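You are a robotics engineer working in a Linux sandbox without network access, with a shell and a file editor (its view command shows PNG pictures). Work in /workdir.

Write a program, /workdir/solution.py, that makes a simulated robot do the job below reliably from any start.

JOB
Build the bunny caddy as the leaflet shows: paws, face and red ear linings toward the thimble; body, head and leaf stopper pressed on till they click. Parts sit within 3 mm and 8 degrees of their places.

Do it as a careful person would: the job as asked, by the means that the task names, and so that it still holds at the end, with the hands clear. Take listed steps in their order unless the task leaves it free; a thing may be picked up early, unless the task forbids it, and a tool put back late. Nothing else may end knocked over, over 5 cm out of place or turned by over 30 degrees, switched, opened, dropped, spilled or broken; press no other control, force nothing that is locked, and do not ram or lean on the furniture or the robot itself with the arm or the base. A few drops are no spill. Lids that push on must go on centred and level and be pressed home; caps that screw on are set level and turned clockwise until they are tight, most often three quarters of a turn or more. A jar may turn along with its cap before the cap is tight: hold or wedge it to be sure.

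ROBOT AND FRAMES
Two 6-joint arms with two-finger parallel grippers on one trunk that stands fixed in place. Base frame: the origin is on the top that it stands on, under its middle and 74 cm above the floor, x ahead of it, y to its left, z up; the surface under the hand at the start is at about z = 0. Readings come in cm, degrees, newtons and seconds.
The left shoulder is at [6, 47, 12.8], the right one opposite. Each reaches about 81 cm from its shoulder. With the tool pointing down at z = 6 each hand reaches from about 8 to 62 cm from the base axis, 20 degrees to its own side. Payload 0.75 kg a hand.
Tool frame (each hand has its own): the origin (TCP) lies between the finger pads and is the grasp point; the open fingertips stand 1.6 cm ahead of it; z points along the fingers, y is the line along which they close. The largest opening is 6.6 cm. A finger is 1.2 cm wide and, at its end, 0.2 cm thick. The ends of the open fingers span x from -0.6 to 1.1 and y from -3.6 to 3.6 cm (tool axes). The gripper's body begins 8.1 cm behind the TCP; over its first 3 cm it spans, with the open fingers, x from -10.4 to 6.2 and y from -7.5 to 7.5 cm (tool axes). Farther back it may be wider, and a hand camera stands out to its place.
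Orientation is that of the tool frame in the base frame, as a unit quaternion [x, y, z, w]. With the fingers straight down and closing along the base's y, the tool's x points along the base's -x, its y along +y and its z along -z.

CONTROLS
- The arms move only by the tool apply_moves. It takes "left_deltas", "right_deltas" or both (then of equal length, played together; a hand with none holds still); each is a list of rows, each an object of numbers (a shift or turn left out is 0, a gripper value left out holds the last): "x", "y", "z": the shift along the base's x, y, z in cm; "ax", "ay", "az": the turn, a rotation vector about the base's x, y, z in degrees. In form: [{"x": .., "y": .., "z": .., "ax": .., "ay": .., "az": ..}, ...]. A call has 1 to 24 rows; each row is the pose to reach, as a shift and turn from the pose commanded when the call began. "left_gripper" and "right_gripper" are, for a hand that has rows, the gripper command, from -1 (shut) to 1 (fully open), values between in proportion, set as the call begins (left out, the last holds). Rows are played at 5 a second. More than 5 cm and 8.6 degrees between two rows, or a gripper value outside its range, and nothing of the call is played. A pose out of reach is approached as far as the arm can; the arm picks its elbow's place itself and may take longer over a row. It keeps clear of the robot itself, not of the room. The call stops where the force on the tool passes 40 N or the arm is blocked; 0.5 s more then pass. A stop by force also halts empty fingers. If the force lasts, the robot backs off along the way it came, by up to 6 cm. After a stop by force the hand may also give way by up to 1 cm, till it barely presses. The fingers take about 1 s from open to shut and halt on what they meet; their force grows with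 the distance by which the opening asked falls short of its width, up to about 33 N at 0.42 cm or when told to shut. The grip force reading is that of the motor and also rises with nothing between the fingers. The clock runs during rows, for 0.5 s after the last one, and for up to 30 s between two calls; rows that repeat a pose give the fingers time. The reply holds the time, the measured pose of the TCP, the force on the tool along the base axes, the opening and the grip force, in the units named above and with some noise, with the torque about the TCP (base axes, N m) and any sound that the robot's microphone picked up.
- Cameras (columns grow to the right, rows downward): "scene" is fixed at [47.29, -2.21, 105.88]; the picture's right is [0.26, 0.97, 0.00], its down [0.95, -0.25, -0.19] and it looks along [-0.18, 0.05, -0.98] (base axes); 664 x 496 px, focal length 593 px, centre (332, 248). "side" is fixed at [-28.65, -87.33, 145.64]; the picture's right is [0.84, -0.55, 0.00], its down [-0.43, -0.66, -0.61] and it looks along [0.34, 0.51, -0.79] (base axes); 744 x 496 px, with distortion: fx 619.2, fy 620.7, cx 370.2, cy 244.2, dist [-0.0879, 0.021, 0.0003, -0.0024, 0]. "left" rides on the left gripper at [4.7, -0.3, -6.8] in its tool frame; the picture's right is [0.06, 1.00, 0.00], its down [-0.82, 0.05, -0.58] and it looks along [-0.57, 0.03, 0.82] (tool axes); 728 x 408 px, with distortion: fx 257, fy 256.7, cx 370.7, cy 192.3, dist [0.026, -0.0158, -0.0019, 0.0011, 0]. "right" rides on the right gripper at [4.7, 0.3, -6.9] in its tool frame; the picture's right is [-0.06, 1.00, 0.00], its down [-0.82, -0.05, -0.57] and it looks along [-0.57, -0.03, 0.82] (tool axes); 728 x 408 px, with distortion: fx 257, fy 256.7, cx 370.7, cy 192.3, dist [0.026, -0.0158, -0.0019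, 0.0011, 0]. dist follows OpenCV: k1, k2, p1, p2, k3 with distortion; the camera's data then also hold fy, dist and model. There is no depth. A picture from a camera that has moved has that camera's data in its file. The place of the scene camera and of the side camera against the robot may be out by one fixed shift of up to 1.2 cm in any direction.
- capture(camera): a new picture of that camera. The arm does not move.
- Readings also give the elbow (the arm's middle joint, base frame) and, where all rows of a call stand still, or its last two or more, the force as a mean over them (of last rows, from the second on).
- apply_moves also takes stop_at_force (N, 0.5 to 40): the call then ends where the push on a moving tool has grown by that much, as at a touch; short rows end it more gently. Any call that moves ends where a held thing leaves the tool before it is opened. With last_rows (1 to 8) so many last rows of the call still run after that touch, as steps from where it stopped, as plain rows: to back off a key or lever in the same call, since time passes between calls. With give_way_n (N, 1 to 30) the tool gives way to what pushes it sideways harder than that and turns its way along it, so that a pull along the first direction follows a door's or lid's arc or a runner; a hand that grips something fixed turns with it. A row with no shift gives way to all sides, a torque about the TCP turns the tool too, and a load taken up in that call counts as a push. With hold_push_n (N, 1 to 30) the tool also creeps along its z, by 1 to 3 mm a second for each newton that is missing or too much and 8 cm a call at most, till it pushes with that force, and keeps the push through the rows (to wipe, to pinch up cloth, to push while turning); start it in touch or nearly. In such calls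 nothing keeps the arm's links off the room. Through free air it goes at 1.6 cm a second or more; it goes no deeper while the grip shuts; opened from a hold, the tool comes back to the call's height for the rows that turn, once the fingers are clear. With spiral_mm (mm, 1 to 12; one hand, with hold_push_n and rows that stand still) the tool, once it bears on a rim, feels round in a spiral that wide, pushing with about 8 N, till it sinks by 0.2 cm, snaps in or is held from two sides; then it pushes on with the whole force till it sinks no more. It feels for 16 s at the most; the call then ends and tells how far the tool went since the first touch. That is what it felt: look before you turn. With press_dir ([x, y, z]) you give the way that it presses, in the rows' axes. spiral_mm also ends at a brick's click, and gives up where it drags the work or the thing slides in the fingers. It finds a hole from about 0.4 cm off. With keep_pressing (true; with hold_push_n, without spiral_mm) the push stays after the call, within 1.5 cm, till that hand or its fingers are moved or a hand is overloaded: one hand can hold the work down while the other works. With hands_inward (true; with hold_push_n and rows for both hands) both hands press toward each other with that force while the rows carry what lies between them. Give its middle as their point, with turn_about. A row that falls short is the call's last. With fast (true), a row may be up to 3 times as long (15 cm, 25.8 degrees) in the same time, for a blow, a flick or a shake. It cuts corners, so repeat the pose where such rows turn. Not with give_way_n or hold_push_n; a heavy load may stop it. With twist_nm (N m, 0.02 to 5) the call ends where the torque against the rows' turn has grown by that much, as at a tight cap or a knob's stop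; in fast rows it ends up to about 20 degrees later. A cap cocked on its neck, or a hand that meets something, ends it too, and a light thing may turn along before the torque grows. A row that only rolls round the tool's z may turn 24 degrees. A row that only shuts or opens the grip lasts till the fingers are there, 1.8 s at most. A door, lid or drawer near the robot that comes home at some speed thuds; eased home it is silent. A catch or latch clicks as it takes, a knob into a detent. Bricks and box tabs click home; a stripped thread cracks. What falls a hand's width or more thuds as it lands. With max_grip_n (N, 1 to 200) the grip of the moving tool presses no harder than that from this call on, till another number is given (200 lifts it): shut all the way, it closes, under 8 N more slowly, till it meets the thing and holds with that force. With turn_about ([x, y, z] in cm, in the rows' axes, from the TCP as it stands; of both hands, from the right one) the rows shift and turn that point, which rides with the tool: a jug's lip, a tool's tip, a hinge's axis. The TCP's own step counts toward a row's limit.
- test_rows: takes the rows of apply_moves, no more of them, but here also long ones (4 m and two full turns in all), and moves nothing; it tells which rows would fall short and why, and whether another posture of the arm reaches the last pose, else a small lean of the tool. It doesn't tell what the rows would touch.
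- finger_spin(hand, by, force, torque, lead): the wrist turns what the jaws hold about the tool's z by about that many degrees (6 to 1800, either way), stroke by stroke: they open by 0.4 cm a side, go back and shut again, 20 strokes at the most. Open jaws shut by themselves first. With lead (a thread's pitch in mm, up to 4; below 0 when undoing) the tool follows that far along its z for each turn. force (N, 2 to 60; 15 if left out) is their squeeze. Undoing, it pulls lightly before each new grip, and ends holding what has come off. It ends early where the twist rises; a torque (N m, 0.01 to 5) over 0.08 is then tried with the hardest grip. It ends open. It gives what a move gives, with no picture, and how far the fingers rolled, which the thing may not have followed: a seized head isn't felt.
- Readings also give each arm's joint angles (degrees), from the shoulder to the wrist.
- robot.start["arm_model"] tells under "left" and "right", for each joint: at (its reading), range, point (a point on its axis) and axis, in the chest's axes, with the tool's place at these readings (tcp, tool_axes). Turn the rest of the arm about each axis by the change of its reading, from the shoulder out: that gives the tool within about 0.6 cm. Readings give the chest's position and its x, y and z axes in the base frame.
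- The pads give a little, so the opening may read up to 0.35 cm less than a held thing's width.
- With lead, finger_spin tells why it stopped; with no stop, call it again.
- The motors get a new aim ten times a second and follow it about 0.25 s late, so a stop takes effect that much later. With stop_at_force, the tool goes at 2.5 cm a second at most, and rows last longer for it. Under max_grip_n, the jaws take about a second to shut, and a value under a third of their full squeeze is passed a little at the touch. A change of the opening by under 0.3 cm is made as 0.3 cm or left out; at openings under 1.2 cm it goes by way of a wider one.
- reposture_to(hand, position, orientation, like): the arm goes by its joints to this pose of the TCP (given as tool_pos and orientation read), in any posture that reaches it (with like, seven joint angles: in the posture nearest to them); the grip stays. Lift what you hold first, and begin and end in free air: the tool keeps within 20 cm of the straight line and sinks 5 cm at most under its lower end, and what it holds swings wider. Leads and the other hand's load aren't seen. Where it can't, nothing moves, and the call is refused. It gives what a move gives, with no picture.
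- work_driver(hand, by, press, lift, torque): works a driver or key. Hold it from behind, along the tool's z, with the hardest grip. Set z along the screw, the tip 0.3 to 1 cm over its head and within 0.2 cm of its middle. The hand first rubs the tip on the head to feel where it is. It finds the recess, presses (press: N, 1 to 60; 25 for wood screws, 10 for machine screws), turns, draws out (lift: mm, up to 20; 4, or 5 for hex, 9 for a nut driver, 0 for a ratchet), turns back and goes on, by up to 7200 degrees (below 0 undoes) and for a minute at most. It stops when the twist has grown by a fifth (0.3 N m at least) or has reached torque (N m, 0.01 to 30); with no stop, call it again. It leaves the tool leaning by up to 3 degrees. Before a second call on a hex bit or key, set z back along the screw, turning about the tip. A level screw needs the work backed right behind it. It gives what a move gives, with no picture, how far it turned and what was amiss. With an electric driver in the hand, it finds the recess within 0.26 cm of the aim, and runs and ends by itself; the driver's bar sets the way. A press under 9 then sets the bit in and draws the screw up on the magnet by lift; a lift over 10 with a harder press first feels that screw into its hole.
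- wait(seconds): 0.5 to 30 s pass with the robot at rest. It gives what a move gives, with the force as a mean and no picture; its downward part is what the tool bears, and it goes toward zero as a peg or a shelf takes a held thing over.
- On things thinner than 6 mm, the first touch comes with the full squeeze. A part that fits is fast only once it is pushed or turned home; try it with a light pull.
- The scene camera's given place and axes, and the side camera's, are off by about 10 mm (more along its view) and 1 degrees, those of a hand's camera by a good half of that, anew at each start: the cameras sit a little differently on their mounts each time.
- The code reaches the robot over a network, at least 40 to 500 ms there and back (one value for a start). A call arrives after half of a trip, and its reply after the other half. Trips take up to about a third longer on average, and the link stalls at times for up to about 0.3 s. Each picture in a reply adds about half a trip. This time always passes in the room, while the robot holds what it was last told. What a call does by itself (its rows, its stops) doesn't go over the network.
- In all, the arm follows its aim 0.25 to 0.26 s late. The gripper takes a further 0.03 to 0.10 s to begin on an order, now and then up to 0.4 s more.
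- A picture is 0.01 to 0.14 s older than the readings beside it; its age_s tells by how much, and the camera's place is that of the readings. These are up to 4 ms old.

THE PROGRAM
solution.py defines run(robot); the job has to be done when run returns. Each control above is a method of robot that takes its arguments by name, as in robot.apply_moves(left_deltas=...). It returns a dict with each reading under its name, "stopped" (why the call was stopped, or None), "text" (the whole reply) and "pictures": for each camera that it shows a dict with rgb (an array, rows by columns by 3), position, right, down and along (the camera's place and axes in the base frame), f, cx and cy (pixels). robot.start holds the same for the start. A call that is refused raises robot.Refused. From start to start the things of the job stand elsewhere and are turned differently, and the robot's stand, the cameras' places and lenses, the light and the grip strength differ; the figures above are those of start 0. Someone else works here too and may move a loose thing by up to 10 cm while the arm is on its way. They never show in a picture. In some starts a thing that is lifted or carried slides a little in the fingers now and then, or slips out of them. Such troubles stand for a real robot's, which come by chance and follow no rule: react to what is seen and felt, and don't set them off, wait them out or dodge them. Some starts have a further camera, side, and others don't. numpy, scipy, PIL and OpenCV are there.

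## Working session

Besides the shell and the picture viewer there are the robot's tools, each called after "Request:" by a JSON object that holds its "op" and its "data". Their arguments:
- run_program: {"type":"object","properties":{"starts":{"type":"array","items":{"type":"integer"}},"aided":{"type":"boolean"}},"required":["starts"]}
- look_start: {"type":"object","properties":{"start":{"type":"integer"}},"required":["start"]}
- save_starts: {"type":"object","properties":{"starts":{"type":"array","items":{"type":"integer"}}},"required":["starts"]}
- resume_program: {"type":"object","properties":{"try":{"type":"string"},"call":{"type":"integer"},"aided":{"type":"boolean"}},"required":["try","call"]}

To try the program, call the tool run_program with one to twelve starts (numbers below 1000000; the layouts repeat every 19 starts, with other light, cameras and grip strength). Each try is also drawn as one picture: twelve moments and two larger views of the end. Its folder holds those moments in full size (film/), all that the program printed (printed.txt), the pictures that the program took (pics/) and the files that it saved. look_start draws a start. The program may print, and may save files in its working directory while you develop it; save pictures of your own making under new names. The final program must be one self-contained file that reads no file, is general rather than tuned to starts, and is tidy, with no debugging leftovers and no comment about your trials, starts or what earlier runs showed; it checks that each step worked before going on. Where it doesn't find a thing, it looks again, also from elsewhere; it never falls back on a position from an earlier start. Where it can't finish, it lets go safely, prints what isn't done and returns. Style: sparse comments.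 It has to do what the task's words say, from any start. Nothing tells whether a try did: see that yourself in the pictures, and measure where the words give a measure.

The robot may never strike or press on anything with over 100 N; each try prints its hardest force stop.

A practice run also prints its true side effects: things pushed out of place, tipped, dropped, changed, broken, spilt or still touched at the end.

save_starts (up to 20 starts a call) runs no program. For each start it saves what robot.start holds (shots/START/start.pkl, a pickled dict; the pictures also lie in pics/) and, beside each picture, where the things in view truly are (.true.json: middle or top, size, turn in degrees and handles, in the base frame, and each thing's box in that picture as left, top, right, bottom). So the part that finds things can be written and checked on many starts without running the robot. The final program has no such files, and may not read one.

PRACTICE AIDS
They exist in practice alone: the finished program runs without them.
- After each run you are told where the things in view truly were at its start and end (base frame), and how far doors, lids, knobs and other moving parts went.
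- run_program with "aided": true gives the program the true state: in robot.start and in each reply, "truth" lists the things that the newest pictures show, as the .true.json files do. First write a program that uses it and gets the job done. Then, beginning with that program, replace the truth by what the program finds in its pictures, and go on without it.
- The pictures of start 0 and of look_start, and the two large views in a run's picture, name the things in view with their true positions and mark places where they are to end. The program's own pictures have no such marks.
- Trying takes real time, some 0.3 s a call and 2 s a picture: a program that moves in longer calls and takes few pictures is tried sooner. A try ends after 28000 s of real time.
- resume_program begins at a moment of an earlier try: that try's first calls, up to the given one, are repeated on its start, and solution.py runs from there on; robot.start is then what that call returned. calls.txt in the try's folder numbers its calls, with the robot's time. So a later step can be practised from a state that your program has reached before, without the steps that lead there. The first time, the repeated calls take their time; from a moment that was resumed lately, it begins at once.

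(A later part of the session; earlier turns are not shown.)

```bash
cd /workdir && cat geo.py kin.py
```

```text
from functools import cached_property

import cv2
import numpy as np
from scipy.ndimage import gaussian_filter, maximum_filter
from scipy.spatial import ConvexHull
from scipy.spatial.transform import Rotation

X_AXIS, Y_AXIS, UP = np.eye(3)


# ---------------------------------------------------------------- poses

def norm(v):
    return np.sqrt(np.einsum('...i,...i', v, v))


def unit(v):
    v = np.asarray(v, float)
    return v / np.maximum(norm(v), 1e-12)[..., None]


def turn(vector):
    return cv2.Rodrigues(np.radians(np.asarray(vector, float)))[0]


def turn_of(R):
    return Rotation.from_matrix(R).as_rotvec(degrees=True)


def spin(axis, degrees):
    a = np.radians(degrees)
    i, j = (axis + 1) % 3, (axis + 2) % 3
    R = np.zeros(np.shape(a) + (3, 3))
    R[..., axis, axis] = 1
    R[..., i, i] = R[..., j, j] = np.cos(a)
    R[..., j, i] = np.sin(a)
    R[..., i, j] = -np.sin(a)
    return R


def rx(a):
    return spin(0, a)


def ry(a):
    return spin(1, a)


def rz(a):
    return spin(2, a)


def leaning(toward, tilt, roll=0):
    """Axes whose z points down, leaned by tilt toward that azimuth and rolled about itself."""
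    return rz(toward) @ ry(180 - np.asarray(tilt)) @ rz(roll)


def pose(p=(0, 0, 0), R=np.eye(3)):
    T = np.zeros(np.broadcast_shapes(np.shape(p)[:-1], np.shape(R)[:-2]) + (4, 4))
    T[..., :3, :3], T[..., :3, 3], T[..., 3, 3] = R, p, 1
    return T


def inv(T):
    R = np.swapaxes(T[..., :3, :3], -1, -2)
    return pose(-(R @ T[..., :3, 3:])[..., 0], R)


def at(T, points):
    points = np.asarray(points, float)
    origin = T[..., None, :3, 3] if points.ndim > 1 else T[..., :3, 3]
    return points @ np.swapaxes(T[..., :3, :3], -1, -2) + origin


def nudged(T, step):
    """T shifted by step[:3] (cm) and turned about its origin by step[3:] (degrees)."""
    return pose(T[:3, 3] + step[:3], turn(step[3:]) @ T[:3, :3])


def shifted(T, d):
    return pose(T[..., :3, 3] + d, T[..., :3, :3])


def offset(A, B):
    """The step that nudges B onto A."""
    return np.r_[A[:3, 3] - B[:3, 3], turn_of(A[:3, :3] @ B[:3, :3].T)]


def angle(a, b):
    return np.degrees(np.arccos(np.clip((unit(a) * unit(b)).sum(-1), -1, 1)))


def swing(a, b):
    """The shortest turn that takes direction a to direction b."""
    axis = np.cross(a, b)
    if norm(axis) < 1e-9:
        axis = np.cross(a, [0.3, 0.5, 0.8])
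    return turn(unit(axis) * angle(a, b))


def azimuth(v):
    return np.degrees(np.arctan2(v[..., 1], v[..., 0]))


def wrap(a):
    return (a + 180) % 360 - 180


def grid(*axes):
    return np.stack(np.meshgrid(*axes, indexing='ij'), -1).reshape(-1, len(axes)).astype(float)


# ---------------------------------------------------------------- shapes
# Each piece gives its edge lines as seen from an eye, casts rays, and tells its distance from points.

(NONE, DARK, TABLE, MINT, WOOD, CREAM, BLUE, WHITE, PINK, ROSE, RED, PURPLE, GOLD, ORANGE, GREEN, BROWN,
 FELT) = range(17)


def spaced(length, gap):
    n = max(1, int(round(length / gap)))
    return (np.arange(n) + 0.5) / n


class Lathe:
    """A solid of revolution; rows are (radius, height, paint up to the next row)."""

    def __init__(self, rows, centre=(0, 0), gap=0.18):
        self.r, self.z = np.array([row[:2] for row in rows], float).T
        self.paint = np.array([row[2] for row in rows[:-1]])
        self.centre = np.array([*centre, 0.0])
        self.box = self.centre + [[s * self.r.max(), s * self.r.max(), z]
                                  for s, z in ((-1, self.z.min()), (1, self.z.max()))]
        self.dr, self.dz = np.diff(self.r), np.diff(self.z)
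        self.solid = self.dz.max() > 0
        bend = np.abs(wrap(np.diff(np.degrees(np.arctan2(self.dz, self.dr)))))
        sharp = np.r_[True, (bend > 50) | (np.diff(self.paint) != 0), True]
        rings = [(i, a) for i in np.flatnonzero(self.r > 0)
                 for a in 2 * np.pi * spaced(max(2 * np.pi * round(self.r[i], 1), 14 * gap), gap)]
        i, a = np.array(rings).T
        i = i.astype(int)
        self.ring = np.c_[self.r[i] * np.cos(a), self.r[i] * np.sin(a), self.z[i]]
        self.ring_way, self.sharp = np.c_[-np.sin(a), np.cos(a), 0 * a], sharp[i]
        self.beside = [np.c_[self.dz[j] * np.cos(a), self.dz[j] * np.sin(a), -self.dr[j]]
                       for j in (np.maximum(i - 1, 0), np.minimum(i, len(self.dz) - 1))]
        walls = [(i, s) for i in np.flatnonzero(self.dz > 1e-6)
                 for s in spaced(round(np.hypot(self.dr[i], self.dz[i]), 1), gap)]
        i, s = np.array(walls).reshape(-1, 2).T
        i = i.astype(int)
        self.wall = self.r[i] + s * self.dr[i], self.z[i] + s * self.dz[i], self.dr[i] / self.dz[i]

    def lines(self, eye):
        e = eye - self.centre
        r, z, slope = self.wall
        c = (r + slope * (e[2] - z)) / max(np.hypot(e[0], e[1]), 1e-6)
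        half = np.arccos(np.where(np.abs(c) < 1, c, np.nan))
        below, above = (((e - self.ring) * normal).sum(1) > 0 for normal in self.beside)
        points, ways = [np.where((self.sharp | (below != above))[:, None], self.ring, np.nan)], [self.ring_way]
        for a in (np.arctan2(e[1], e[0]) + half, np.arctan2(e[1], e[0]) - half):
            points.append(np.c_[r * np.cos(a), r * np.sin(a), z])
            ways.append(np.c_[slope * np.cos(a), slope * np.sin(a), 1 + 0 * a])
        return np.vstack(points) + self.centre, np.vstack(ways)

    def cast(self, eye, D):
        e = eye - self.centre
        flat = np.abs(self.dz) < 1e-6
        k = self.dr / np.where(flat, 1, self.dz)
        r0 = self.r[:-1] + k * (e[2] - self.z[:-1])
        dz = D[:, 2:]
        a = (D[:, :2] ** 2).sum(1, keepdims=True) - (k * dz) ** 2
        b = (D[:, :2] @ e[:2])[:, None] - r0 * k * dz
        root = np.sqrt(b * b - a * (e[0] ** 2 + e[1] ** 2 - r0 ** 2))
        t = np.where(flat, (self.z[:-1] - e[2]) / dz, (-b - np.sign(self.dz) * root) / a)
        x, y = e[0] + t * D[:, :1], e[1] + t * D[:, 1:2]
        s = np.where(flat, (np.sqrt(x * x + y * y) - self.r[:-1]) / self.dr,
                     (e[2] + t * dz - self.z[:-1]) / self.dz)
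        t = np.where((s >= 0) & (s <= 1) & (t > 0), t, np.inf)
        i, n = t.argmin(1), np.arange(len(D))
        out = unit(np.c_[x[n, i], y[n, i]])
        return t[n, i], self.paint[i], unit(np.c_[out * self.dz[i, None], -self.dr[i]])

    def distance(self, P):
        if not self.solid:
            return np.full(len(P), np.inf)
        i = np.flatnonzero(self.dz > 1e-6)
        r, z = norm(P[:, :2] - self.centre[:2])[:, None], P[:, 2:]
        s = np.clip(((r - self.r[i]) * self.dr[i] + (z - self.z[i]) * self.dz[i])
                    / (self.dr[i] ** 2 + self.dz[i] ** 2), 0, 1)
        aside, above = r - self.r[i] - s * self.dr[i], z - self.z[i] - s * self.dz[i]
        inside = (aside < 0) & (z >= self.z[i]) & (z <= self.z[i + 1])
        return np.where(inside, aside, np.sqrt(np.maximum(aside, 0) ** 2 + above ** 2)).min(1)


class Ball:
    """An ellipsoid, cut flat under floor; slots are dark rectangles (x, half length, half width) on its top."""

    def __init__(self, centre, radii, paint, slots=(), floor=None, gap=0.2):
        self.centre, self.radii = np.array(centre, float), np.ones(3) * radii
        self.paint, self.slots, self.floor = paint, slots, floor
        self.box = self.centre + [-self.radii, self.radii]
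        self.around = 2 * np.pi * spaced(max(2 * np.pi * round(self.radii[0], 1), 12 * gap), gap)
        self.marks, self.mark_ways = np.zeros((2, 0, 3))
        for x, hx, hy in slots:
            for side in (-1, 1):
                long = np.c_[x + hx * np.linspace(-0.8, 0.8, 9), np.full(9, side * hy)]
                short = np.c_[np.full(5, x + side * hx), hy * np.linspace(-0.65, 0.65, 5)]
                for q, way in ((long, X_AXIS), (short, Y_AXIS)):
                    P = np.c_[q, self.radii[2] * np.sqrt(1 - ((q / self.radii[:2]) ** 2).sum(1))]
                    n = P / self.radii ** 2
                    self.marks = np.vstack([self.marks, P])
                    self.mark_ways = np.vstack([self.mark_ways, way - UP * (n @ way / n[:, 2])[:, None]])

    def lines(self, eye):
        e = (eye - self.centre) / self.radii
        d = norm(e)
        u = unit([e[1] * 0.79 - e[2] * 0.53, e[2] * 0.31 - e[0] * 0.79, e[0] * 0.53 - e[1] * 0.31])
        v = (e[[1, 2, 0]] * u[[2, 0, 1]] - e[[2, 0, 1]] * u[[1, 2, 0]]) / d
        c, s = np.cos(self.around)[:, None], np.sin(self.around)[:, None]
        outline = (e / d ** 2 + np.sqrt(1 - 1 / d ** 2) * (c * u + s * v)) * self.radii
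        return (np.vstack([outline, self.marks]) + self.centre,
                np.vstack([(c * v - s * u) * self.radii, self.mark_ways]))

    def cast(self, eye, D):
        e, d = (eye - self.centre) / self.radii, D / self.radii
        a, b = (d * d).sum(1), d @ e
        t = (-b - np.sqrt(b * b - a * (e @ e - 1))) / a
        P = eye - self.centre + t[:, None] * D
        paint = np.full(len(D), self.paint)
        for x, hx, hy in self.slots:
            paint[(np.abs(P[:, 0] - x) < hx) & (np.abs(P[:, 1]) < hy) & (P[:, 2] > 0)] = DARK
        if self.floor is not None:
            t[P[:, 2] + self.centre[2] < self.floor] = np.inf
        return np.where(t > 0, t, np.inf), paint, unit(P / self.radii ** 2)

    def distance(self, P):
        return (norm((P - self.centre) / self.radii) - 1) * self.radii.min()


class Hull:
    """The convex hull of corners; holes are upright bores (x, y, radius)."""

    def __init__(self, corners, paint=NONE, holes=()):
        corners = np.asarray(corners, float)
        planes = np.unique(ConvexHull(corners).equations.round(7), axis=0)
        self.normals, self.reach = planes[:, :3], -planes[:, 3]
        self.box = np.array([corners.min(0), corners.max(0)])
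        self.paint, self.holes = paint, holes
        self.points = self.ways = np.zeros((0, 3))

    def lines(self, eye):
        return self.points, self.ways

    def cast(self, eye, D):
        rate = D @ self.normals.T
        t = (self.reach - self.normals @ eye) / rate
        enter = np.where(rate < 0, t, -np.inf)
        face, first = enter.argmax(1), enter.max(1)
        hit = (first < np.where(rate > 0, t, np.inf).min(1)) & (first > 0)
        for x, y, r in self.holes:
            hit &= norm(eye[:2] + first[:, None] * D[:, :2] - [x, y]) > r
        return np.where(hit, first, np.inf), np.full(len(D), self.paint), self.normals[face]

    def distance(self, P):
        return (P @ self.normals.T - self.reach).max(1)


class Slab(Hull):
    """A convex outline in the xy of frame, drawn out from low to high."""

    def __init__(self, outline, low, high, paint, frame=np.eye(4), holes=(), gap=0.3):
        A = np.array(outline, float)
        super().__init__(at(frame, [(*a, z) for a in A for z in (low, high)]), paint, holes)
        rows = [(*(a + s * e), z, *e, 0) for a, e in zip(A, np.roll(A, -1, 0) - A)
                for z in ((low, high) if high - low > 0.05 else (high,)) for s in spaced(round(norm(e), 1), gap)]
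        if high - low > gap:
            rows += [(*a, low + s * (high - low), 0, 0, 1) for a in A for s in spaced(round(high - low, 1), gap)]
        rows = np.array(rows)
        self.points, self.ways = at(frame, rows[:, :3]), rows[:, 3:] @ frame[:3, :3].T


class Shape:
    def __init__(self, *pieces):
        self.pieces = pieces
        self.boxes = np.array([piece.box for piece in pieces])
        self.low, self.high = self.boxes[:, 0].min(0), self.boxes[:, 1].max(0)
        self.middle, self.half = (self.low + self.high) / 2, (self.high - self.low) / 2
        self.radius = norm(self.half)

    def lines(self, eye):
        with np.errstate(all='ignore'):
            points, ways = zip(*(piece.lines(eye) for piece in self.pieces))
        return np.vstack(points), np.vstack(ways)

    def cast(self, eye, D):
        """Depth, paint and normal along the unit rays D."""
        depth, paint, normal = np.full(len(D), np.inf), np.full(len(D), NONE), np.zeros((len(D), 3))
        middles = self.boxes.mean(1) - eye
        passes = (middles @ D.T) ** 2 > (norm(middles) ** 2 - norm(np.diff(self.boxes, axis=1)[:, 0]) ** 2 / 4)[:, None]
        for piece, near in zip(self.pieces, passes):
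            if near.any():
                with np.errstate(all='ignore'):
                    t, p, n = piece.cast(eye, D[near])
                first = t < depth[near]
                i = np.flatnonzero(near)[first]
                depth[i], paint[i], normal[i] = t[first], p[first], n[first]
        return depth, paint, normal

    def distance(self, P):
        return np.min([piece.distance(P) for piece in self.pieces], 0)

    @cached_property
    def skin(self):
        points = np.vstack([self.lines(100 * eye)[0] for eye in grid(*[(-1, 0.1, 1)] * 3)])
        points = points[np.isfinite(points[:, 0])]
        return points[points[:, 2] > -0.05]

    @cached_property
    def cloud(self):
        """The corners of its convex hull."""
        return self.skin[ConvexHull(self.skin, qhull_options='QJ').vertices]

    @cached_property
    def beads(self):
        """Centres and radii of spheres along its axis that together contain it."""
        centres = UP * self.high[2] * spaced(1.6 * self.half[2], self.half[0])[:, None]
        distances = norm(self.skin[:, None] - centres)
        nearest = distances.argmin(1)[:, None] == np.arange(len(centres))
        return centres, (distances * nearest).max(0)


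def cast_all(solids, eye, D):
    """Depth, paint and normal of the nearest of the (shape, pose) solids along the unit rays D from eye."""
    depth, paint, normal = np.full(len(D), np.inf), np.full(len(D), NONE), np.zeros((len(D), 3))
    for shape, T in solids:
        middle = at(T, shape.middle) - eye
        near = np.flatnonzero(np.maximum(D @ middle, 0) ** 2 > middle @ middle - shape.radius ** 2)
        if len(near):
            t, p, n = shape.cast((eye - T[:3, 3]) @ T[:3, :3], D[near] @ T[:3, :3])
            first = t < depth[near]
            i = near[first]
            depth[i], paint[i], normal[i] = t[first], p[first], n[first] @ T[:3, :3].T
    return depth, paint, normal


def gaps(solids, centres, radii, within=2.0):
    """The gap from each sphere to the nearest of the solids, where that is under within."""
    P, r = centres.reshape(-1, 3), np.broadcast_to(radii, centres.shape[:-1]).ravel()
    best = np.full(len(P), float(within))
    for shape, T in solids:
        local = (P - at(T, shape.middle)) @ T[:3, :3]
        near = np.flatnonzero(np.abs(local[:, 0]) - r < shape.half[0] + within)
        near = near[(np.abs(local[near]) - r[near, None] < shape.half + within).all(1)]
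        if len(near):
            best[near] = np.minimum(best[near], shape.distance(local[near] + shape.middle) - r[near])
    return best.reshape(centres.shape[:-1])


def rounded(w, h, r, n=8):
    return [(sx * (w / 2 - r) + r * np.cos(a), sy * (h / 2 - r) + r * np.sin(a))
            for k, (sx, sy) in enumerate(((1, 1), (-1, 1), (-1, -1), (1, -1)))
            for a in np.linspace(k * np.pi / 2, (k + 1) * np.pi / 2, n)]


def oblong(w, h, x=0, y=0):
    return [(x + sx * w / 2, y + sy * h / 2) for sx, sy in ((1, 1), (-1, 1), (-1, -1), (1, -1))]
from geo import *


# ---------------------------------------------------------------- kinematics

class Chain:
    """Joints: waist, shoulder, elbow, forearm roll, wrist pitch, tool roll."""

    def __init__(self, model, chest):
        points, at_ = np.array(model['point']), model['at']
        self.side = np.sign(points[1, 1])
        self.signs = np.array([-self.side, 1, 1, -self.side, 1, -self.side])
        self.shoulder = points[1] + np.round(chest, 1)
        self.upper, self.fore = norm(points[3] - points[1]), norm(points[5] - points[3])
        self.hand = norm(model['tcp'] - points[5])
        self.crank = angle(points[3] - points[1], UP) * np.sign(
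            (points[3] - points[1]) @ rz(-self.side * at_[0])[:, 0]) - at_[1]

    def forward(self, q):
        """Tool pose, and a point on and the direction of each joint's axis."""
        q = np.asarray(q, float)
        waist = rz(q[..., 0])
        elbow = self.shoulder + self.upper * (waist @ ry(q[..., 1] + self.crank))[..., 2]
        fore = waist @ ry(q[..., 1] + q[..., 2]) @ rz(q[..., 3])
        wrist = elbow + self.fore * fore[..., 2]
        R = fore @ ry(q[..., 4]) @ rz(q[..., 5])
        shoulder = self.shoulder + 0 * elbow
        points = np.stack([shoulder, shoulder, elbow, wrist, wrist, wrist], -2)
        axes = np.stack([waist[..., 2], waist[..., 1], waist[..., 1], fore[..., 2], fore[..., 1], R[..., 2]], -2)
        return pose(wrist + self.hand * R[..., 2], R), points, axes

    def tool(self, q):
        return self.forward(q)[0]

    def joints(self, T, near=None):
        w = T[..., :3, 3] - self.hand * T[..., :3, 2] - self.shoulder
        a, b = self.upper, self.fore
        bend = np.arccos(np.clip(((w * w).sum(-1) - a * a - b * b) / (2 * a * b), -1, 1))
        lean = np.arctan2(norm(w[..., :2]), w[..., 2]) - np.arctan2(b * np.sin(bend), a + b * np.cos(bend))
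        waist = np.degrees(np.arctan2(w[..., 1], w[..., 0]))
        M = np.swapaxes(rz(waist) @ ry(np.degrees(lean + bend)), -1, -2) @ T[..., :3, :3]
        q = np.stack([waist, np.degrees(lean) - self.crank, np.degrees(bend) + self.crank,
                      np.degrees(np.arctan2(M[..., 1, 2], M[..., 0, 2])),
                      np.degrees(np.arccos(np.clip(M[..., 2, 2], -1, 1))),
                      np.degrees(np.arctan2(M[..., 2, 1], -M[..., 2, 0]))], -1)
        if near is not None:
            q[..., [0, 3, 5]] = near[[0, 3, 5]] + wrap(q - near)[..., [0, 3, 5]]
        return q

    @staticmethod
    def room(q):
        """Degrees to the nearest joint limit or singular posture."""
        low, high = np.array([-150, -75, 24, -165, 12, -171]), np.array([150, 67, 168, 165, 123, 171])
        return np.minimum(q - low, high - q).min(-1)
```

```bash
cd /workdir && cat vision.py arm.py
```

```text
from parts import *


# ---------------------------------------------------------------- pictures

# Log red/green and blue/green of each paint, and their spread in strength and in hue.
PAINTS = {TABLE: (0.09, -0.17, 0.035, 0.03), CREAM: (0.09, -0.175, 0.04, 0.03), MINT: (-0.2, -0.14, 0.04, 0.03),
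          WOOD: (0.18, -0.31, 0.065, 0.035), BLUE: (-0.19, 0.17, 0.07, 0.035), WHITE: (0.02, -0.04, 0.05, 0.04),
          PINK: (0.38, 0.055, 0.06, 0.04), ROSE: (0.59, 0.12, 0.09, 0.05), RED: (0.6, 0.1, 0.15, 0.06),
          PURPLE: (0.33, 0.44, 0.12, 0.05), GOLD: (0.28, -1.0, 0.25, 0.09), ORANGE: (0.57, -0.72, 0.15, 0.07),
          GREEN: (-0.46, -0.42, 0.1, 0.05), BROWN: (0.3, -0.2, 0.07, 0.04), FELT: (-0.04, 0.05, 0.04, 0.03)}
CHROMA = np.array([PAINTS.get(paint, (9, 9, 1, 1)) for paint in range(FELT + 1)], 'f4')
HUE = unit(CHROMA[:, :2]).astype('f4')


def likeness(F, paint):
    """How well the colours F (log brightness and chroma) pass for that paint, from 0 to 1."""
    c, hue = CHROMA[paint], HUE[paint]
    u, v = F[..., 1] - c[..., 0], F[..., 2] - c[..., 1]
    d = ((u * hue[..., 0] + v * hue[..., 1]) / c[..., 2]) ** 2 + ((v * hue[..., 0] - u * hue[..., 1]) / c[..., 3]) ** 2
    return 1 / (1 + (d / 6) ** 2)


def contrast(A, B):
    return np.sqrt((A[..., 0] - B[..., 0]) ** 2 + 6 * ((A[..., 1] - B[..., 1]) ** 2 + (A[..., 2] - B[..., 2]) ** 2))


def agreement(A, B, inner, outer):
    """How well the colours on the two sides of an edge match the paints expected there."""
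    darker = np.clip((A[..., 0] - B[..., 0] - 0.15) / 0.25, 0, 1)
    unlike = 1 - np.where(np.isin(inner, (CREAM, WOOD, WHITE)), 0, 0.7) * likeness(B, inner)
    other = np.where(outer == DARK, darker, np.where(outer == NONE, unlike, 0.25 + 0.75 * likeness(B, outer)))
    return likeness(A, inner) * other


class View:
    """A hand camera's picture, with the camera's pose and the robot's own bulk at that moment."""

    def __init__(self, picture, T, gains=1, tools=None, robot=()):
        self.pose = self.reckoned = T
        self.tools = tools
        self.f = np.array([picture['f'], picture.get('fy', picture['f'])])
        self.centre = np.array([picture['cx'], picture['cy']]) - 0.5
        self.dist = np.array(picture.get('dist', np.zeros(5)), float)
        self.size = np.array(picture['rgb'].shape[1::-1])
        r, g, b = cv2.split(cv2.GaussianBlur(picture['rgb'] * np.float32(gains), (0, 0), 0.7) + np.float32(8))
        self.image = cv2.merge([np.log((r + g + b) / 3), np.log(r / g), np.log(b / g)])
        cells = self.size // 4
        depth = cast_all(robot, self.eye, self.rays(grid(*map(np.arange, cells)) * 4 + 1.5))[0]
        self.blocked = cv2.erode(np.minimum(depth, 1e3).reshape(cells).T.astype('f4'), np.ones((3, 3), 'u1'))

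    @property
    def eye(self):
        return self.pose[:3, 3]

    def block_dark(self):
        """Takes all large dark patches for the robot."""
        dark = cv2.resize(self.image[..., 0], self.blocked.shape[::-1], interpolation=cv2.INTER_AREA) < np.log(75)
        dark = cv2.morphologyEx(dark.astype('u1'), cv2.MORPH_OPEN, np.ones((4, 4), 'u1'))
        self.blocked[cv2.dilate(dark, np.ones((5, 5), 'u1')) > 0] = 0

    def pixels(self, X):
        C = (X - self.eye) @ self.pose[:3, :3]
        x, y = (np.clip(C[..., i] / np.maximum(C[..., 2], 1e-3), -1.7, 1.7) for i in (0, 1))
        r = x * x + y * y
        k1, k2, p1, p2, k3 = self.dist
        g = 1 + r * (k1 + r * (k2 + r * k3))
        return np.stack([x * g + 2 * p1 * x * y + p2 * (r + 2 * x * x),
                         y * g + p1 * (r + 2 * y * y) + 2 * p2 * x * y], -1) * self.f + self.centre

    def rays(self, uv):
        K = np.array([[self.f[0], 0, self.centre[0]], [0, self.f[1], self.centre[1]], [0, 0, 1]])
        flat = cv2.undistortPoints(np.asarray(uv, float).reshape(-1, 1, 2), K, self.dist).reshape(-1, 2)
        return unit(np.c_[flat, np.ones(len(flat))]) @ self.pose[:3, :3].T

    def shows(self, X, uv=None):
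        uv = self.pixels(X) if uv is None else uv
        inside = ((uv > 4) & (uv < self.size - 5)).all(-1) & ((X - self.eye) @ self.pose[:3, 2] > 1)
        cell = (np.where(inside[..., None], uv, 0) // 4).astype(int)
        return inside & (self.blocked[cell[..., 1], cell[..., 0]] > norm(X - self.eye))

    def colours(self, uv):
        flat = uv.reshape(-1, 2).astype('f4')
        padded = np.pad(flat, ((0, 1024 - len(flat) % 1024), (0, 0))).reshape(-1, 1024, 2)
        F = cv2.remap(self.image, padded, None, cv2.INTER_LINEAR, borderMode=cv2.BORDER_REPLICATE)
        return F.reshape(-1, 3)[:len(flat)].reshape(*uv.shape[:-1], 3)


def white_balance(view):
    """Gains that give the commonest colour on the table's plane the table's own."""
    X = grid(np.arange(0, 45, 0.5), np.arange(-45, 45, 0.5), [0])
    F = view.colours(view.pixels(X[view.shows(X)]))
    chroma = F[F[:, 0] > np.log(90), 1:] - CHROMA[TABLE, :2]
    cast = np.zeros(2)
    for width in (0.2, 0.12, 0.06, 0.04):
        near = norm(chroma - cast) < width
        if near.any():
            cast = np.median(chroma[near], 0)
    return np.exp(-1.05 * np.array([cast[0], 0, cast[1]]))


class Edges:
    """The edges of a shape that a view should show: points, pixels, normals and the paints beside them."""

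    def __init__(self, view, shape, T, others=(), most=None):
        eye = view.eye
        P, ways = shape.lines(at(inv(T), eye))
        self.index = np.flatnonzero(np.isfinite(P[:, 0]))
        X = at(T, P[self.index])
        shown = view.shows(X)
        self.index, X = self.index[shown], X[shown]
        ways, depth, D = unit(ways[self.index] @ T[:3, :3].T), norm(X - eye), unit(X - eye)
        aside = unit(np.cross(D, ways))
        rays = unit(np.vstack([D - aside * 1.3 / view.f[0], D + aside * 1.3 / view.f[0]]))
        (ta, tb), (pa, pb), (na, nb) = (np.split(a, 2) for a in cast_all([(shape, T), *others], eye, rays))
        with np.errstate(invalid='ignore'):
            step = np.abs(ta - tb) > 0.8
            keep = (np.abs(np.minimum(ta, tb) - depth) < 0.9) & (np.maximum(ta, tb) > depth - 0.25)
        keep &= (pa != pb) | step | ((na * nb).sum(1) < 0.6)
        swap = (pa <= DARK) | ((pb > DARK) & (tb < ta))
        keep &= np.where(swap, pb, pa) > DARK
        keep = np.flatnonzero(keep)
        if most and len(keep) > most:
            keep = keep[np.linspace(0, len(keep) - 1, most).astype(int)]
        self.index, self.points, self.depth = self.index[keep], X[keep], depth[keep]
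        self.inner, self.outer = np.where(swap, pb, pa)[keep], np.where(swap, pa, pb)[keep]
        self.crease = ((pa == pb) & ~step)[keep]
        self.pixels = view.pixels(self.points)
        along = view.pixels(self.points + 0.01 * ways[keep]) - self.pixels
        out = view.pixels(self.points + 0.01 * np.where(swap[:, None], -aside, aside)[keep]) - self.pixels
        normal = unit(along[:, ::-1] * [-1, 1])
        self.normal = normal * np.sign((out * normal).sum(1))[:, None]

    def seek(self, view, reach):
        """How far along its normal each edge is found, and how surely."""
        s = np.arange(-reach - 2.5, reach + 2.6, 0.5)
        line = self.pixels[:, None] + s[:, None] * self.normal[:, None]
        along = 1.2 * self.normal[:, None, ::-1] * [-1, 1]
        F = (view.colours(line - along) + view.colours(line) + view.colours(line + along)) / 3
        match = agreement(F[:, :-10], F[:, 10:], self.inner[:, None], self.outer[:, None])
        strength = np.clip((contrast(F[:, 3:-7], F[:, 7:-3]) - 0.03) / 0.1, 0, 1)
        linear = np.exp(F[..., :1]) * np.concatenate([np.ones_like(F[..., :1]), F[..., 1:]], -1)
        slope = contrast(linear[:, 3:-5], linear[:, 5:-3])
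        before, here, after = slope[:, :-2], slope[:, 1:-1], slope[:, 2:]
        sure = match * strength * ((here >= before) & (here >= after))
        s = s[5:-5]
        i, n = (sure * here ** 0.3 * np.exp(-0.6 * (s / reach) ** 2)).argmax(1), np.arange(len(F))
        a, b, c = before[n, i], here[n, i], after[n, i]
        return s[i] + np.clip(0.25 * (a - c) / np.minimum(a - 2 * b + c, -1e-6), -0.25, 0.25), sure[n, i]


class Fit:
    """Moves things, and with sway the cameras too, till their edges lie on those in the views.

    give maps each thing to how far it may shift (cm) and turn (degrees) along its own axes.
    score tells what share of a thing's edges was found, count how many there were, spread its covariance.
    """

    def __init__(self, give, views, others=(), reaches=(5, 3, 2), sway=(0.04, 0.12)):
        things = list(give)
        first = {thing: thing.pose for thing in things}
        stiffness = 1 / np.r_[np.concatenate([give[t] for t in things]), np.tile(np.repeat(sway, 3), len(views))] ** 2
        for reach in reaches:
            blocks = [block for k, view in enumerate(views)
                      for block in self.measure(things, len(things) + k, view, others, reach)]
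            pull = stiffness * np.concatenate(
                [offset(self.about(t, inv(t.pose) @ first[t]), np.eye(4)) for t in things]
                + [offset(view.reckoned, view.pose) for view in views])
            step = np.zeros(len(pull))
            for k in range(4):
                H, g = np.diag(stiffness), pull.copy()
                for _, columns, J, found, sure, worth in blocks:
                    width = max(0.7, reach / (1.5 + k))
                    w = 2 * sure * worth / (1 + ((found - J @ step[columns]) / width) ** 2) ** 2
                    H[np.ix_(columns, columns)] += J.T @ (J * w[:, None])
                    g[columns] += J.T @ (w * found)
                step = np.linalg.solve(H, g)
            moves = step.reshape(-1, 6)
            for thing, move in zip(things, moves):
                thing.pose = thing.pose @ self.about(thing, nudged(np.eye(4), move), -1)
            for view, move in zip(views, moves[len(things):]):
                view.pose = nudged(view.pose, move)
        hits, self.count = dict.fromkeys(things, 0.0), dict.fromkeys(things, 0.0)
        for thing, columns, J, found, sure, worth in blocks:
            hits[thing] += (worth * sure * np.exp(-0.5 * (found - J @ step[columns]) ** 2)).sum()
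            self.count[thing] += worth.sum()
        self.score = {thing: hits[thing] / (self.count[thing] + 3) for thing in things}
        spread = np.linalg.inv(H)
        self.spread = {thing: spread[6 * k:6 * k + 6, 6 * k:6 * k + 6] for k, thing in enumerate(things)}

    @staticmethod
    def about(thing, T, sign=1):
        middle = pose(sign * thing.shape.middle)
        return inv(middle) @ T @ middle

    @staticmethod
    def measure(things, slot, view, others, reach):
        solids = [(thing.shape, thing.placed(view.tools)) for thing in (*things, *others)]
        for k, thing in enumerate(things):
            shape, T = solids[k]
            edges = Edges(view, shape, T, solids[:k] + solids[k + 1:])
            if len(edges.points) < 4:
                continue
            X = edges.points
            rate = np.stack([((view.pixels(X + 1e-3 * a) - edges.pixels) * edges.normal).sum(1) * 1e3
                             for a in np.eye(3)], 1)
            J = np.c_[rate @ T[:3, :3], np.radians(np.cross(X - at(T, shape.middle), rate)) @ T[:3, :3],
                      -rate, -np.radians(np.cross(X - view.eye, rate))]
            worth = np.minimum(1, 15 / edges.depth) * np.where(edges.crease, 0.4, 1)
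            yield (thing, np.r_[6 * k:6 * k + 6, 6 * slot:6 * slot + 6], J, *edges.seek(view, reach), worth)


def match(shape, poses, shifts, views, others=(), blur=0.25):
    """How well the shape agrees with the views at each pose (rows) moved by each shift (columns)."""
    total, count = np.zeros((len(poses), len(shifts))), np.full((len(poses), 1), 10.0)
    for i, T in enumerate(poses):
        middle = at(T, shape.middle)
        for view in views:
            edges = Edges(view, shape, T, others, most=90)
            if len(edges.points) < 4:
                continue
            uv = edges.pixels + (view.pixels(middle + shifts) - view.pixels(middle))[:, None]
            aside = edges.normal * np.maximum(1.5, blur * view.f[0] / edges.depth)[:, None]
            A, B = view.colours(uv - aside), view.colours(uv + aside)
            worth = np.where(edges.crease, 0.3, 1)
            total[i] += (agreement(A, B, edges.inner, edges.outer) * np.clip(contrast(A, B) / 0.2, 0, 1)) @ worth
            count[i] += worth.sum()
    return total / count
from kin import *
from vision import *


# ---------------------------------------------------------------- arms

class Trouble(Exception):
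    pass


def finger_spheres():
    """Spheres that fill the +y finger of the shut gripper, with a little to spare."""
    rows = []
    for z in (1.45, 1.05, 0.55, -0.1, -0.9, -1.9, -3.1, -4.3, -5.4):
        s = min((1.6 - z) / 6.1, 1)
        r = 0.13 + 0.95 * s
        low, high = -0.25 - 2.45 * s + r, 0.8 + 2.1 * s - r
        rows += [(x, r + 0.35 * s, z, r + 0.04 + 0.35 * s) for x in np.linspace(low, high, 3)]
    return np.array(rows + [(x, y, -7.3, 1.8) for x in (-1.1, 1.1) for y in (1.4, 3)])


FINGER = finger_spheres()
FINGER_HULL = np.array([(x, y, z) for z, xs, ys in ((1.6, (-0.3, 0.85), (0, 0.3)), (-4.5, (-2.7, 2.9), (0.3, 2.5)),
                                                    (-5.8, (-2.6, 2.9), (0.35, 2.6))) for x in xs for y in ys])
PALM = np.array([(x, y, -10.1, 2.5) for x in (-1.8, 1.8) for y in (-5.8, -2.9, 0, 2.9, 5.8)]
                + [(-8.8, 0, -11.7, 3.3), (-6.5, 0, -14, 3.5), (4.7, 0, -8.4, 2.3), (4.5, 0, -11.5, 2.8),
                   (0, 0, -13.8, 4.6)])
HAND = np.vstack([FINGER, FINGER * [1, -1, 1, 1], PALM])
JAWS = np.repeat([Y_AXIS, -Y_AXIS, 0 * Y_AXIS], [len(FINGER), len(FINGER), len(PALM)], 0)
# Share of the way from shoulder to elbow, or from elbow to wrist, and radius.
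UPPER_ARM = np.array([(0.55, 6.5), (0.8, 7), (1, 6.5)])
FOREARM = np.array([(0.2, 5.5), (0.4, 5), (0.6, 4.5), (0.8, 4.5), (1, 5)])
# What may be wrong in an arm's readings: joint zeros, the camera's mount, the stand's place and tilt.
DOUBT = np.array([1.5, 1, 1, 3, 3, 3, 0.5, 0.5, 0.5, 0.4, 0.4, 0.4, 0.5, 0.5, 0.4, 0.3, 0.3])
# Degrees by which friction holds each joint behind its command, and the least turn that counts as a move.
LAG = np.array([0.17, 0.85, 0.35, 0.12, 0.12, 0.15])
STIR = np.array([0.03, 0.06, 0.05, 0.12, 0.12, 0.2])
SUBSETS = grid(*[(0, 1)] * 6)
WIDEST = 6.6


def hand_centres(gap):
    return HAND[:, :3] + np.multiply.outer(gap / 2, JAWS)


def camera_pose(picture):
    U, _, V = np.linalg.svd(np.c_[picture['right'], picture['down'], picture['along']])
    return pose(picture['position'], U @ V)


def from_segment(P, a, b):
    d = (b - a)[..., None, :]
    P = P - a[..., None, :]
    return norm(P - d * np.clip((P * d).sum(-1) / (d * d).sum(-1), 0, 1)[..., None])


class Arm:
    """Joint vectors are as read; poses are true ones, as far as the calibration knows."""

    def __init__(self, start, name):
        self.name = name
        self.chain = Chain(start['arm_model'][name], start['chest position'])
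        self.read(start)
        self.command = self.q
        self.given_mount = inv(self.chain.tool(self.q)) @ camera_pose(start['pictures'][name])
        self.correct(np.zeros(len(DOUBT)))
        self.gains, self.load = None, None
        self.lag = LAG
        self.home = self.chain.joints(pose([24, 40 * self.chain.side, 26], leaning(-20 * self.chain.side, 0)))

    def read(self, reply):
        T = pose(reply[self.name + '_tool_pos'], Rotation.from_quat(reply[self.name + '_orientation']).as_matrix())
        self.q = self.chain.joints(T)
        self.gap = reply[self.name + '_finger_gap']
        self.force = np.array(reply.get(self.name + '_mean force', reply[self.name + '_force']), float)

    def anchor(self, ways):
        """After a move through free air, takes the command to be just the lag ahead of each joint that was driven."""
        self.command = self.q + np.where(ways, ways * self.lag, np.clip(self.command - self.q, -self.lag, self.lag))

    def trim(self, error, point, tolerance):
        """The joint steps that best remove the error at point; sticky joints are left alone where others will do."""
        J = self.sensitivity(self.q, point)[:, :6] / tolerance[:, None]
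        used = J * SUBSETS[:, None]
        across = np.swapaxes(used, 1, 2)
        steps = np.linalg.solve(across @ used + np.eye(6), across @ (error / tolerance)[:, None])[..., 0]
        slack = self.lag - np.sign(steps) * (self.command - self.q)
        doubt = SUBSETS * (0.02 + 0.08 * self.lag + 0.2 * slack) * norm(J.T)
        return steps[(norm(steps @ J.T - error / tolerance) ** 2 + norm(doubt) ** 2).argmin()]

    def correct(self, fault):
        self.fault = fault
        self.mount = nudged(self.given_mount, fault[6:12])
        shoulder = pose(self.chain.shoulder)
        self.stand = nudged(shoulder, np.r_[fault[12:], 0]) @ inv(shoulder)

    def tool(self, q=None):
        return self.stand @ self.chain.tool((self.q if q is None else q) + self.fault[:6])

    def joints(self, T):
        return self.chain.joints(inv(self.stand) @ T) - self.fault[:6]

    def sensitivity(self, q, point):
        """How each fault shifts a point that rides with the camera, and turns it."""
        T, origins, axes = self.chain.forward(q + self.fault[:6])
        R = T[:3, :3].T

        def turning(axes, origins):
            return np.c_[np.radians(np.cross(axes, point - origins)), axes]

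        return np.vstack([turning(axes, origins), np.c_[R, 0 * R], turning(R, at(T, self.mount[:3, 3])),
                          np.eye(3, 6), turning(np.eye(2, 3), self.chain.shoulder)]).T

    def spheres(self, q, gap):
        """Centres and radii of the spheres of the hand and then the links, and the hand's gap to those links."""
        T, origins, _ = self.chain.forward(q + self.fault[:6])
        shoulder, elbow, wrist = (origins[..., i, :] for i in (0, 2, 3))
        links = [a[..., None, :] + rows[:, :1] * (b - a)[..., None, :]
                 for a, b, rows in ((shoulder, elbow, UPPER_ARM), (elbow, wrist, FOREARM))]
        centres = at(self.stand, np.concatenate([at(T, hand_centres(gap)), *links], -2))
        palm = at(T, PALM[:-1, :3])
        own = np.minimum(from_segment(palm, shoulder, elbow) - 7, from_segment(palm, elbow, wrist) - 2.6) - PALM[:-1, 3]
        return centres, np.r_[HAND[:, 3], UPPER_ARM[:, 1], FOREARM[:, 1]], own.min(-1)

    def bulk(self, q=None):
        """The arm as solids, for what it hides from a camera."""
        T = self.tool(q)
        finger = FINGER_HULL + [0, self.gap / 2, 0]
        centres, radii, _ = self.spheres(self.q if q is None else q, self.gap)
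        rest = slice(2 * len(FINGER), None)
        return [(Shape(Hull(finger), Hull(finger * [1, -1, 1])), T),
                (Shape(*(Ball(c, 0.85 * r, NONE, gap=9) for c, r in zip(centres[rest], radii[rest]))), np.eye(4))]
```

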